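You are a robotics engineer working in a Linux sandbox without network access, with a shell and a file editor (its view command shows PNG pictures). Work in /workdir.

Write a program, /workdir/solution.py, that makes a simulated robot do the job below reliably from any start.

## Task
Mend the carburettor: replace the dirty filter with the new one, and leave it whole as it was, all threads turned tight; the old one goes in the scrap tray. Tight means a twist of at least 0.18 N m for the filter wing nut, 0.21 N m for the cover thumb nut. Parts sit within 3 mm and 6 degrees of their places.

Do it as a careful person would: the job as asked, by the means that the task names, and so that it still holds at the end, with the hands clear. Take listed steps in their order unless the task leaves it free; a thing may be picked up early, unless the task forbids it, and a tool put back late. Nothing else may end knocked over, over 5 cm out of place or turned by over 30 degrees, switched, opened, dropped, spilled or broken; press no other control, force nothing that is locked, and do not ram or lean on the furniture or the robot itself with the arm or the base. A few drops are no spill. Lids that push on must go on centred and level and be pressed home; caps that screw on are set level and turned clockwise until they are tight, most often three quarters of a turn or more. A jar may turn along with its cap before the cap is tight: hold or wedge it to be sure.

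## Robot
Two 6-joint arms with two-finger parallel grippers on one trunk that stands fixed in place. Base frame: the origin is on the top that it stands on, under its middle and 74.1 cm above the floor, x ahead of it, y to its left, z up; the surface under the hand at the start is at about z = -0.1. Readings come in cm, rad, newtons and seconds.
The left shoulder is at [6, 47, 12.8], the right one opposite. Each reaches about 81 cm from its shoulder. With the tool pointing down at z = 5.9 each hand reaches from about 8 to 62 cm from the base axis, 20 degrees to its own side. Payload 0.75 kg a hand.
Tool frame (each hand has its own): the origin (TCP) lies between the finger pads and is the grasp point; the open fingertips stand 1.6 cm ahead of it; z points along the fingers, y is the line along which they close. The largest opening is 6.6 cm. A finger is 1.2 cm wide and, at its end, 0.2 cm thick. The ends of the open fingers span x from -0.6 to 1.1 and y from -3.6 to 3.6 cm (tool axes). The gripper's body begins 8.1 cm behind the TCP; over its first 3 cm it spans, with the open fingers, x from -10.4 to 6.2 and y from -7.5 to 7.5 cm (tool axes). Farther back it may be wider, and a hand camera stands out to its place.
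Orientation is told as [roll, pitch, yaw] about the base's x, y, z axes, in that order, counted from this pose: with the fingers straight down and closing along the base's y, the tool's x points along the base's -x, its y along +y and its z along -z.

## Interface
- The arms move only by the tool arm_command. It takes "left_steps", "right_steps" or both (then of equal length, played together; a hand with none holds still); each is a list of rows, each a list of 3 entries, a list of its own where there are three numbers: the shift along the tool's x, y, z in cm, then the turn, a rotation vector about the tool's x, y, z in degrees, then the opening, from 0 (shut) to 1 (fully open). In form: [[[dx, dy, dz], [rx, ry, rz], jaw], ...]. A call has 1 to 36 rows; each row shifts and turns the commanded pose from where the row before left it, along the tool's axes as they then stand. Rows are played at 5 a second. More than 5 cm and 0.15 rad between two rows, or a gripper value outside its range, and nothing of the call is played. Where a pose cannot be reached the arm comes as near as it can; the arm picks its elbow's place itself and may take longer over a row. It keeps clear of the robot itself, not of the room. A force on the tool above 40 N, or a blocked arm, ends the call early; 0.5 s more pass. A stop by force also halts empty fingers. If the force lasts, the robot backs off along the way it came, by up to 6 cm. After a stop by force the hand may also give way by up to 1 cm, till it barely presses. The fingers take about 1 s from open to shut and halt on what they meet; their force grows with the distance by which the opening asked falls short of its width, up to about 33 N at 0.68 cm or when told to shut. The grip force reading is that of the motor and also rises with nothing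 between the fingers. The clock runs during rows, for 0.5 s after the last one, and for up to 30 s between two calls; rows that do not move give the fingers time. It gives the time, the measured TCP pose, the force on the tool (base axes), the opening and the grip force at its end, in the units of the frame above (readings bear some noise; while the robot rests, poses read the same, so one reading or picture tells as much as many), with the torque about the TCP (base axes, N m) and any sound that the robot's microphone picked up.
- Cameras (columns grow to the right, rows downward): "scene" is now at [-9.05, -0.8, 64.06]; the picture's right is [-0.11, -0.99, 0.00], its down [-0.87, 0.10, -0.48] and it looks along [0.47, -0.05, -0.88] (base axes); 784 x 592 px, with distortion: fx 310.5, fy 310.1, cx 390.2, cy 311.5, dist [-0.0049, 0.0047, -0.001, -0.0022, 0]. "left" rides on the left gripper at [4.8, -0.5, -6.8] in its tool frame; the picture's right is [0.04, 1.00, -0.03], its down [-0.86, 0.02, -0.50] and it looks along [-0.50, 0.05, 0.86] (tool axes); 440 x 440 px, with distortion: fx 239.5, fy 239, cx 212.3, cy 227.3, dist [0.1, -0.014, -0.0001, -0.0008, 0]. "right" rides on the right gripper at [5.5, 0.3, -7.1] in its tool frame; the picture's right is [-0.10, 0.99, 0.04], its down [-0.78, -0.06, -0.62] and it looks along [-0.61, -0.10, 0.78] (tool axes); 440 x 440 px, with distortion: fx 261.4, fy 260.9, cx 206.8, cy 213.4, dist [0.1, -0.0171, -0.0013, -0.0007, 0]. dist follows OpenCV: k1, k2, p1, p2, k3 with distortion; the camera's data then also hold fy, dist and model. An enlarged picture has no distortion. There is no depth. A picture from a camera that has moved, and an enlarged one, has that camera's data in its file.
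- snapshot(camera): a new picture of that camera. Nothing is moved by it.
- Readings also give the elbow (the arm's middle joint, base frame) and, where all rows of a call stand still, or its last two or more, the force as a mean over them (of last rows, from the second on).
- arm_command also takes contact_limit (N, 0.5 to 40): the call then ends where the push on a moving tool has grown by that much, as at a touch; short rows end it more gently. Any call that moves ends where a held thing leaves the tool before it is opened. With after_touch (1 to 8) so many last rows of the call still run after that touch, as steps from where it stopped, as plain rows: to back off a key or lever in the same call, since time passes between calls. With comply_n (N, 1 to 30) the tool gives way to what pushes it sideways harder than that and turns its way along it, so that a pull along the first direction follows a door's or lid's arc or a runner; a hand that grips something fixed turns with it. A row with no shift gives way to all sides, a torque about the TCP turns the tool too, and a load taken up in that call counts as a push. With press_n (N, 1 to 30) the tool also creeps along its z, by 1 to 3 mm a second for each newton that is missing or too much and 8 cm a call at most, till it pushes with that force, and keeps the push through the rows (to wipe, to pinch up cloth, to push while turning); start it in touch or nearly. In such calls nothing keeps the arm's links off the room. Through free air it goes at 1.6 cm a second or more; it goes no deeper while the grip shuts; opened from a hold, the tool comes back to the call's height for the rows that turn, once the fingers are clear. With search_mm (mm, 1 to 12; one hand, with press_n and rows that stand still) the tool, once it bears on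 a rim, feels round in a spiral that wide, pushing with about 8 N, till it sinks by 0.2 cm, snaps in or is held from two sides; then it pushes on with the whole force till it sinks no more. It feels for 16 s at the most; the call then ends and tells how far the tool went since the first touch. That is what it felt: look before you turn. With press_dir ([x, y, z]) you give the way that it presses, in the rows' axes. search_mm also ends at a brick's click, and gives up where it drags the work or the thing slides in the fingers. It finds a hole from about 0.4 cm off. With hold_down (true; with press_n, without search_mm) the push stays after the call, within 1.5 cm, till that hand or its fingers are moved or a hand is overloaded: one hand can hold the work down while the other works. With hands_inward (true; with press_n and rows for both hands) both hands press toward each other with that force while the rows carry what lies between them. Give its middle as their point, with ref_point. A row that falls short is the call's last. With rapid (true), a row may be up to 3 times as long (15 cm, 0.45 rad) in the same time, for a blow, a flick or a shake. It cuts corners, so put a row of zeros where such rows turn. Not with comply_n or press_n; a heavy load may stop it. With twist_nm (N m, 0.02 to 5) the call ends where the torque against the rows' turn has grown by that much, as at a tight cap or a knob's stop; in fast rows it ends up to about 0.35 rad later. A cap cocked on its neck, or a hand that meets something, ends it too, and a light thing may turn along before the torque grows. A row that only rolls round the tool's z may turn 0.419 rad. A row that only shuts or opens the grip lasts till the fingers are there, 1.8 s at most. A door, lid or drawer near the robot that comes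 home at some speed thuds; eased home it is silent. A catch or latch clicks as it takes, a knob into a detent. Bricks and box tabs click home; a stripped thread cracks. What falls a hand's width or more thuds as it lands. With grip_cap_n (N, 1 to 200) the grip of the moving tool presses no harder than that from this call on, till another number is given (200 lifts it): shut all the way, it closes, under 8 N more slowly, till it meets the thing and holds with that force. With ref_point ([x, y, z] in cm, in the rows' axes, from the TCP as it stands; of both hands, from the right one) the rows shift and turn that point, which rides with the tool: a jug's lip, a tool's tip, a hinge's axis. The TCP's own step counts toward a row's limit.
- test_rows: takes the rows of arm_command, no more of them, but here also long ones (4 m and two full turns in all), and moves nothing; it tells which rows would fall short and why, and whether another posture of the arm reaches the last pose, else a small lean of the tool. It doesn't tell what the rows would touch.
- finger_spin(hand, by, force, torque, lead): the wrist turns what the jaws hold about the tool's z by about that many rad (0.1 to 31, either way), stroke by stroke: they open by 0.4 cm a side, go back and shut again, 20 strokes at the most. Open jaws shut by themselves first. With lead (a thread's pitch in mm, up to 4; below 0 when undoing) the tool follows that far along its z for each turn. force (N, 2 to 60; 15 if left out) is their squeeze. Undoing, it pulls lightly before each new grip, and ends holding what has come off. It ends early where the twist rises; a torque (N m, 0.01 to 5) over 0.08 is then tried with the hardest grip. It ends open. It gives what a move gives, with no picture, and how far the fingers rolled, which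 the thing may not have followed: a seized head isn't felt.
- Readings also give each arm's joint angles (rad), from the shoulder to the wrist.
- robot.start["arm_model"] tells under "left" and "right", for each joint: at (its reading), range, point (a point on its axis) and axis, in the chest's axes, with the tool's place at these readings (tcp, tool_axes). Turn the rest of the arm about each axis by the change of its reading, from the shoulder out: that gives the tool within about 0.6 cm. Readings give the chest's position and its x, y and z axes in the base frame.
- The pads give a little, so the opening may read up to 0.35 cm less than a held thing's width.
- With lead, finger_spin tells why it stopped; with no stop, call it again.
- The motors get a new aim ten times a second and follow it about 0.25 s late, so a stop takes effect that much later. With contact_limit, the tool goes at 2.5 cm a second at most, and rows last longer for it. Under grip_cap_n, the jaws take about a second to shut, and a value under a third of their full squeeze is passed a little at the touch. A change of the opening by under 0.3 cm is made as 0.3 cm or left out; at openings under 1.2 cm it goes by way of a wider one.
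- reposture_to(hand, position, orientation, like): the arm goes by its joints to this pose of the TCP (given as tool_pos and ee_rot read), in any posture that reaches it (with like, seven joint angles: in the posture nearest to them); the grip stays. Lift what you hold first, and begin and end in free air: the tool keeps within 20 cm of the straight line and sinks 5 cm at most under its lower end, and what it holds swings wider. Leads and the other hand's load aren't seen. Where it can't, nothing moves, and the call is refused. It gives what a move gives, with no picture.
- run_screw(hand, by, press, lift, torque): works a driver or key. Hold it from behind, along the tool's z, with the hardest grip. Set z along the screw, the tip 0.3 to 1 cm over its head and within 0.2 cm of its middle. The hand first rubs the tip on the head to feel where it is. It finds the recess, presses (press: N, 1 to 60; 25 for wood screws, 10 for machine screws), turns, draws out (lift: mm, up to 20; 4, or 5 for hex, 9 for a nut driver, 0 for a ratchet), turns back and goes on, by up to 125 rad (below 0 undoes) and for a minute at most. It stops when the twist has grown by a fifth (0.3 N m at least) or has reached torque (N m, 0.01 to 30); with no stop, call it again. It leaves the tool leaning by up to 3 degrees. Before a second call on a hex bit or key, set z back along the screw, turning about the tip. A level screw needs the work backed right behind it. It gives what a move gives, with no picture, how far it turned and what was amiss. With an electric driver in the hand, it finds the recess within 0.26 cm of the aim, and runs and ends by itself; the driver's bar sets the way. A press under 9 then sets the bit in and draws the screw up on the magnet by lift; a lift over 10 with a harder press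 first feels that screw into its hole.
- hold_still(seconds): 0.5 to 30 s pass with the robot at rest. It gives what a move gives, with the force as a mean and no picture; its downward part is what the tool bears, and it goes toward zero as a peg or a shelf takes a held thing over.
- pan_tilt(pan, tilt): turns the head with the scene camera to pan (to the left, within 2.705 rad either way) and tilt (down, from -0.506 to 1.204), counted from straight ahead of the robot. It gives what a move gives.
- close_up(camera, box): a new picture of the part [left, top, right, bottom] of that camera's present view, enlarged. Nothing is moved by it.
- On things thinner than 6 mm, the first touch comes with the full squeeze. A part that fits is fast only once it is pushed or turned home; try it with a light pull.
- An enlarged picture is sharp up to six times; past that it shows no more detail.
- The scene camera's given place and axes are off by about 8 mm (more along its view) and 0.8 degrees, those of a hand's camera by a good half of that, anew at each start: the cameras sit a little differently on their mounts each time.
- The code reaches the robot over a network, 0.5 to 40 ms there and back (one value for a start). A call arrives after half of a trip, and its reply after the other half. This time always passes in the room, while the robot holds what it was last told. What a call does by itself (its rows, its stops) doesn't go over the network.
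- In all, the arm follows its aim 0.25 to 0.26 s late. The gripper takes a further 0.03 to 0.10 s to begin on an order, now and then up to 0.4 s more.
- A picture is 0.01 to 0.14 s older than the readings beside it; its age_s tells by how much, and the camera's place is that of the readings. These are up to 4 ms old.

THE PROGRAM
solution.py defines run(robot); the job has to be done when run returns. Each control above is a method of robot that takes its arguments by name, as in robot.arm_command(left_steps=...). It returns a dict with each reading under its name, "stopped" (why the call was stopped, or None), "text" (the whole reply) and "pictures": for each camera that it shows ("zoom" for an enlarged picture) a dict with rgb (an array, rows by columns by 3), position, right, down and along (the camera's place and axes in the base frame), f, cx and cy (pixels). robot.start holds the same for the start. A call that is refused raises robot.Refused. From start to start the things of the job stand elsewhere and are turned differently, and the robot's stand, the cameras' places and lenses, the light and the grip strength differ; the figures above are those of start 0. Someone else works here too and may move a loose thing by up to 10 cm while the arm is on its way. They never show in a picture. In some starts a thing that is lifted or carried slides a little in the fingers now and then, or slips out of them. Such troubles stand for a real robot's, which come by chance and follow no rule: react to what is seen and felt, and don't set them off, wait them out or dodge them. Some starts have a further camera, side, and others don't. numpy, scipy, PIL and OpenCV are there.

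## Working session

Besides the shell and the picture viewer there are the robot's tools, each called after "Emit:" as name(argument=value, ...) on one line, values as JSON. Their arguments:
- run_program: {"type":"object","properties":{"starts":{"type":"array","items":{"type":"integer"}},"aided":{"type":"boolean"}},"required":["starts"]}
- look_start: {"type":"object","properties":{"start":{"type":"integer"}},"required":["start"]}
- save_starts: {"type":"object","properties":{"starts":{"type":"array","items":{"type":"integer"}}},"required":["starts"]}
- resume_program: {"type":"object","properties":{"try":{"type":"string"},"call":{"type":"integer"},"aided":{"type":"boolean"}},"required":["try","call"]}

Start 0 reads:
clock: 0.0
left_tool_pos: [27.17, 10.2, 34.33]
left_ee_rot: [0.019, 0.011, -0.003]
left_ft_force: [-0.1, -0.4, 0.4]
left_moment: [-0.01, -0.02, 0.01]
left_finger_gap: 6.59
left_grip_force: 0.1
left_joint angles: [1.049, 0.435, 0.0, 0.543, 0.0, 2.187, 1.044]
left_elbow: [15.01, 31.39, 37.5]
right_tool_pos: [25.6, -13.47, 34.34]
right_ee_rot: [-0.019, 0.012, 0.005]
right_ft_force: [0.4, -0.9, 0.6]
right_moment: [-0.03, -0.01, -0.03]
right_finger_gap: 6.59
right_grip_force: 0.1
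right_joint angles: [1.04, 0.225, 0.0, 0.876, 0.002, 2.063, 1.035]
right_elbow: [12.3, -36.22, 40.7]
chest position: [-0.01, -0.0, 12.8]
chest axes: [[1.0, 0.0, 0.0], [0.0, 1.0, 0.0], [0.0, 0.0, 1.0]]
head pan, tilt: [-0.115, 1.073]
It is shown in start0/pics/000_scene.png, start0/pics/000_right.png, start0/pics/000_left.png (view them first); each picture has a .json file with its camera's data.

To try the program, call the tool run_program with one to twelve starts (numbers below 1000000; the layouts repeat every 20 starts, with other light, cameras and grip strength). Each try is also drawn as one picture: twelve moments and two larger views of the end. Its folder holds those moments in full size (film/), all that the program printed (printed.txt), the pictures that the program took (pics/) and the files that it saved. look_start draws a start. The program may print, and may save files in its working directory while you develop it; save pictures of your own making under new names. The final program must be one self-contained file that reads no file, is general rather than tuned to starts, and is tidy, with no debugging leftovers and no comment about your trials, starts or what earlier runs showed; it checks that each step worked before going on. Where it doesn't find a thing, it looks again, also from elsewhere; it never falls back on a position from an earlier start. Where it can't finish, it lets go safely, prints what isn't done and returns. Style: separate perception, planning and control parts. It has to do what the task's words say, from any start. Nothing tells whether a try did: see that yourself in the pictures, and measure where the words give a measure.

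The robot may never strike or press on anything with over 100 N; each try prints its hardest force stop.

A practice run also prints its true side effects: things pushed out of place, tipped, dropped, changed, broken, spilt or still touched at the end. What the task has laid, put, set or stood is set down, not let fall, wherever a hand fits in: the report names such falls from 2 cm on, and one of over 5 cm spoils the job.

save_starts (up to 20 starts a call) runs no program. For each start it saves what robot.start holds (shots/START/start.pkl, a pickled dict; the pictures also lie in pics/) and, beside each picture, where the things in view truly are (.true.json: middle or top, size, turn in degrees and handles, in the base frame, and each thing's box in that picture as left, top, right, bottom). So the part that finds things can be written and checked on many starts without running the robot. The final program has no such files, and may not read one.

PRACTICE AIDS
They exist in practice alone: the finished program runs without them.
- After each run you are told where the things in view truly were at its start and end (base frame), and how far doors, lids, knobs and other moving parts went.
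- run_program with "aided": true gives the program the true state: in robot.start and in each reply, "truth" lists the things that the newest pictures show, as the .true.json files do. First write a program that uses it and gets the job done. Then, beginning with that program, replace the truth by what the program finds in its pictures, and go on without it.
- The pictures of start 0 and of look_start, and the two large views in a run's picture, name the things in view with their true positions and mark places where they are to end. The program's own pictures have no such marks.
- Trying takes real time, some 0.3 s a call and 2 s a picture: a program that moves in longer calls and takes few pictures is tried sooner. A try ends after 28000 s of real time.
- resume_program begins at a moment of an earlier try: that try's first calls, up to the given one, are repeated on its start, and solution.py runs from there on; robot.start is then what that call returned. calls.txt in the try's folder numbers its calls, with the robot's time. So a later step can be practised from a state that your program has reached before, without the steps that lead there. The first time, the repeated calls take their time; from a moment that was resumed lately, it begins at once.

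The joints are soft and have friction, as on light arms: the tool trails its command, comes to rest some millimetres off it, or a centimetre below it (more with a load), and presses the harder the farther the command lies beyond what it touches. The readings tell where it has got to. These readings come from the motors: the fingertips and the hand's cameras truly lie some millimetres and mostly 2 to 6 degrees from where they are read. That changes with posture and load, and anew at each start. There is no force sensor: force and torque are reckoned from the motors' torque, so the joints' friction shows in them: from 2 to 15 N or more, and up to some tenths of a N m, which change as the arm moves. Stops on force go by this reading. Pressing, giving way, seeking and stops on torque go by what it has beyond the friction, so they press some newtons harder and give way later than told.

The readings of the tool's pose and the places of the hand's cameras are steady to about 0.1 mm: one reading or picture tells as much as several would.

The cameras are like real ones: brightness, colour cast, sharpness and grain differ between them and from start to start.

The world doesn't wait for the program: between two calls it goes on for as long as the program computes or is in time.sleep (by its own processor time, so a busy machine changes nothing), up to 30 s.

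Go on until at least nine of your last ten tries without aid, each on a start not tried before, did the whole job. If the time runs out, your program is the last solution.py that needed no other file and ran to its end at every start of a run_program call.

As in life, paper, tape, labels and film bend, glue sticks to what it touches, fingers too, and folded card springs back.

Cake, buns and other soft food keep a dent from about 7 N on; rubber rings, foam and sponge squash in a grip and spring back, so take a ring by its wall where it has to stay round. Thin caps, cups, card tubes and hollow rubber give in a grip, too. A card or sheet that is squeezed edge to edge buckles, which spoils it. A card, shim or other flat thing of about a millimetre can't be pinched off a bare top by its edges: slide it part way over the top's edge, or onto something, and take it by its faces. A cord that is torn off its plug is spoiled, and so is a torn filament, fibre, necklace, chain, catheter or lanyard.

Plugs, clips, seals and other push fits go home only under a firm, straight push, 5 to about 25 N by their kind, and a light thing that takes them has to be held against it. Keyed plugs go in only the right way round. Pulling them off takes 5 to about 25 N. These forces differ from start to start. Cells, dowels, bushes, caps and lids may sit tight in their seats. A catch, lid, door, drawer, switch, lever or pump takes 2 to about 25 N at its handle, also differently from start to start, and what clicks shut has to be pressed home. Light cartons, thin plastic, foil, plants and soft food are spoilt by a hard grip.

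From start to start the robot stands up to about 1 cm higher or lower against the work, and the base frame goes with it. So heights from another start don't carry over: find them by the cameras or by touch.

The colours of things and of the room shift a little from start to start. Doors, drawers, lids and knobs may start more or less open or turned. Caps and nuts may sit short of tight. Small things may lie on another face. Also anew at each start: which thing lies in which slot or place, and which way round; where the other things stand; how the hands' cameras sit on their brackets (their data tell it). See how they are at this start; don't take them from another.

```bash
cd /workdir; ls -laR . | head -50; cat start0/pics/*.json; nproc; python3 -V; pip list 2>/dev/null
```

```text
.:
total 16
drwxr-xr-x  4 agent agent 4096 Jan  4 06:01 .
drwxr-xr-x 22 root  root  4096 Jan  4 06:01 ..
drwxr-xr-x  2 agent agent 4096 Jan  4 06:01 pics
drwxr-xr-x  3 agent agent 4096 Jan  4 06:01 start0

./pics:
total 8
drwxr-xr-x 2 agent agent 4096 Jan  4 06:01 .
drwxr-xr-x 4 agent agent 4096 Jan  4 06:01 ..

./start0:
total 12
drwxr-xr-x 3 agent agent 4096 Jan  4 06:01 .
drwxr-xr-x 4 agent agent 4096 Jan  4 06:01 ..
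drwxr-xr-x 2 agent agent 4096 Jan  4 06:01 pics

./start0/pics:
total 1204
drwxr-xr-x 2 agent agent   4096 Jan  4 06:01 .
drwxr-xr-x 3 agent agent   4096 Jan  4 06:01 ..
-rw-r--r-- 1 agent agent    270 Jan  1  1970 000_left.json
-rw-r--r-- 1 agent agent 248406 Jan  1  1970 000_left.png
-rw-r--r-- 1 agent agent    272 Jan  1  1970 000_right.json
-rw-r--r-- 1 agent agent 255980 Jan  1  1970 000_right.png
-rw-r--r-- 1 agent agent    273 Jan  1  1970 000_scene.json
-rw-r--r-- 1 agent agent 703594 Jan  1  1970 000_scene.png
{"position": [22.48, 9.63, 41.05], "right": [-0.0428, 0.9978, 0.0501], "down": [0.8687, 0.0124, 0.4953], "along": [0.4935, 0.0647, -0.8673], "f": 239.5, "cx": 212.3, "cy": 227.3, "fy": 239.0, "dist": [0.1, -0.014, -0.0001, -0.0008, 0], "model": "radial", "age_s": 0.077}{"position": [20.18, -13.13, 41.46], "right": [0.0955, 0.9936, -0.0614], "down": [0.7905, -0.0382, 0.6112], "along": [0.605, -0.107, -0.789], "f": 261.4, "cx": 206.8, "cy": 213.4, "fy": 260.9, "dist": [0.1, -0.0171, -0.0013, -0.0007, 0], "model": "radial", "age_s": 0.102}{"position": [-9.05, -0.8, 64.06], "right": [-0.1149, -0.9934, 0.0], "down": [-0.8727, 0.101, -0.4776], "along": [0.4745, -0.0549, -0.8786], "f": 310.5, "cx": 390.2, "cy": 311.5, "fy": 310.1, "dist": [-0.0049, 0.0047, -0.001, -0.0022, 0], "model": "radial", "age_s": 0.082}2
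Python 3.13.15
```

View /workdir/start0/pics/000_scene.png

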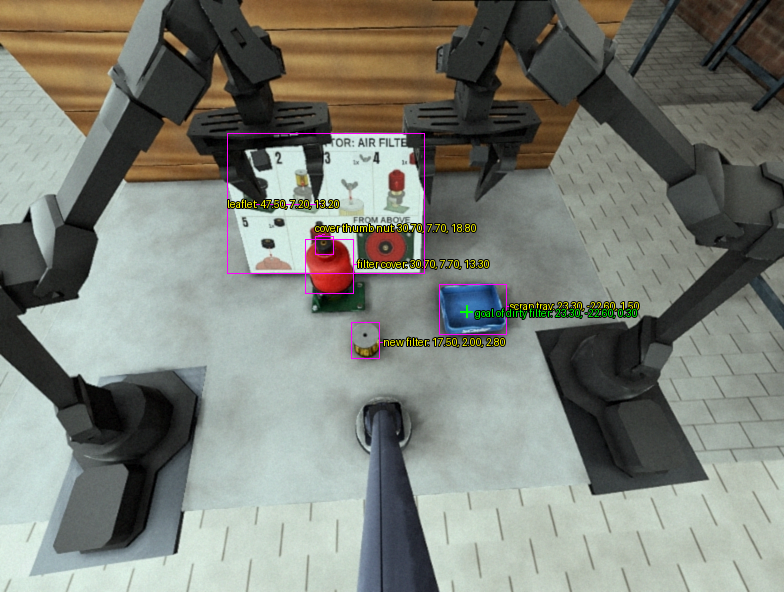

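View /workdir/start0/pics/000_right.png

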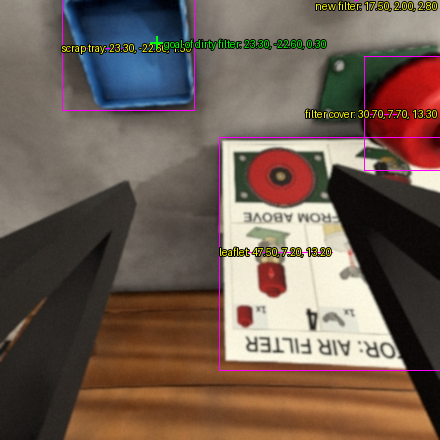

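View /workdir/start0/pics/000_left.png

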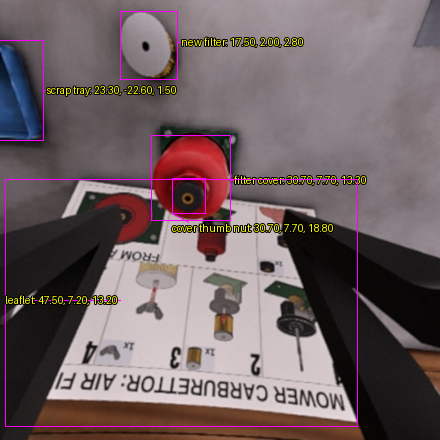

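Emit:
save_starts(starts=[0,1,2,3,4,5,6,7,8,9,10,11,12,13,14,15,16,17,18,19])

```text
shots/0: start.pkl, pics/000_scene.true.json, pics/000_right.true.json, pics/000_left.true.json
shots/1: start.pkl, pics/000_scene.true.json, pics/000_right.true.json, pics/000_left.true.json
shots/2: start.pkl, pics/000_scene.true.json, pics/000_right.true.json, pics/000_left.true.json
shots/3: start.pkl, pics/000_scene.true.json, pics/000_right.true.json, pics/000_left.true.json
shots/4: start.pkl, pics/000_scene.true.json, pics/000_right.true.json, pics/000_left.true.json
shots/5: start.pkl, pics/000_scene.true.json, pics/000_right.true.json, pics/000_left.true.json
shots/6: start.pkl, pics/000_scene.true.json, pics/000_right.true.json, pics/000_left.true.json
shots/7: start.pkl, pics/000_scene.true.json, pics/000_right.true.json, pics/000_left.true.json
shots/8: start.pkl, pics/000_scene.true.json, pics/000_right.true.json, pics/000_left.true.json, pics/000_side.true.json
shots/9: start.pkl, pics/000_scene.true.json, pics/000_right.true.json, pics/000_left.true.json
shots/10: start.pkl, pics/000_scene.true.json, pics/000_right.true.json, pics/000_left.true.json, pics/000_side.true.json
shots/11: start.pkl, pics/000_scene.true.json, pics/000_right.true.json, pics/000_left.true.json
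shots/12: start.pkl, pics/000_scene.true.json, pics/000_right.true.json, pics/000_left.true.json, pics/000_side.true.json
shots/13: start.pkl, pics/000_scene.true.json, pics/000_right.true.json, pics/000_left.true.json
shots/14: start.pkl, pics/000_scene.true.json, pics/000_right.true.json, pics/000_left.true.json
shots/15: start.pkl, pics/000_scene.true.json, pics/000_right.true.json, pics/000_left.true.json, pics/000_side.true.json
shots/16: start.pkl, pics/000_scene.true.json, pics/000_right.true.json, pics/000_left.true.json
shots/17: start.pkl, pics/000_scene.true.json, pics/000_right.true.json, pics/000_left.true.json
shots/18: start.pkl, pics/000_scene.true.json, pics/000_right.true.json, pics/000_left.true.json, pics/000_side.true.json
shots/19: start.pkl, pics/000_scene.true.json, pics/000_right.true.json, pics/000_left.true.json
```

```bash
cd /workdir; python3 -c "
import numpy, scipy, cv2, PIL
print(numpy.__version__, scipy.__version__, cv2.__version__, PIL.__version__)
try:
    import matplotlib; print('mpl', matplotlib.__version__)
except Exception as e: print(e)
"; free -g
```

```text
2.3.5 1.16.1 4.12.0 12.3.0
No module named 'matplotlib'
               total        used        free      shared  buff/cache   available
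Mem:               3           0           3           0           0           3
Swap:              0           0           0
```

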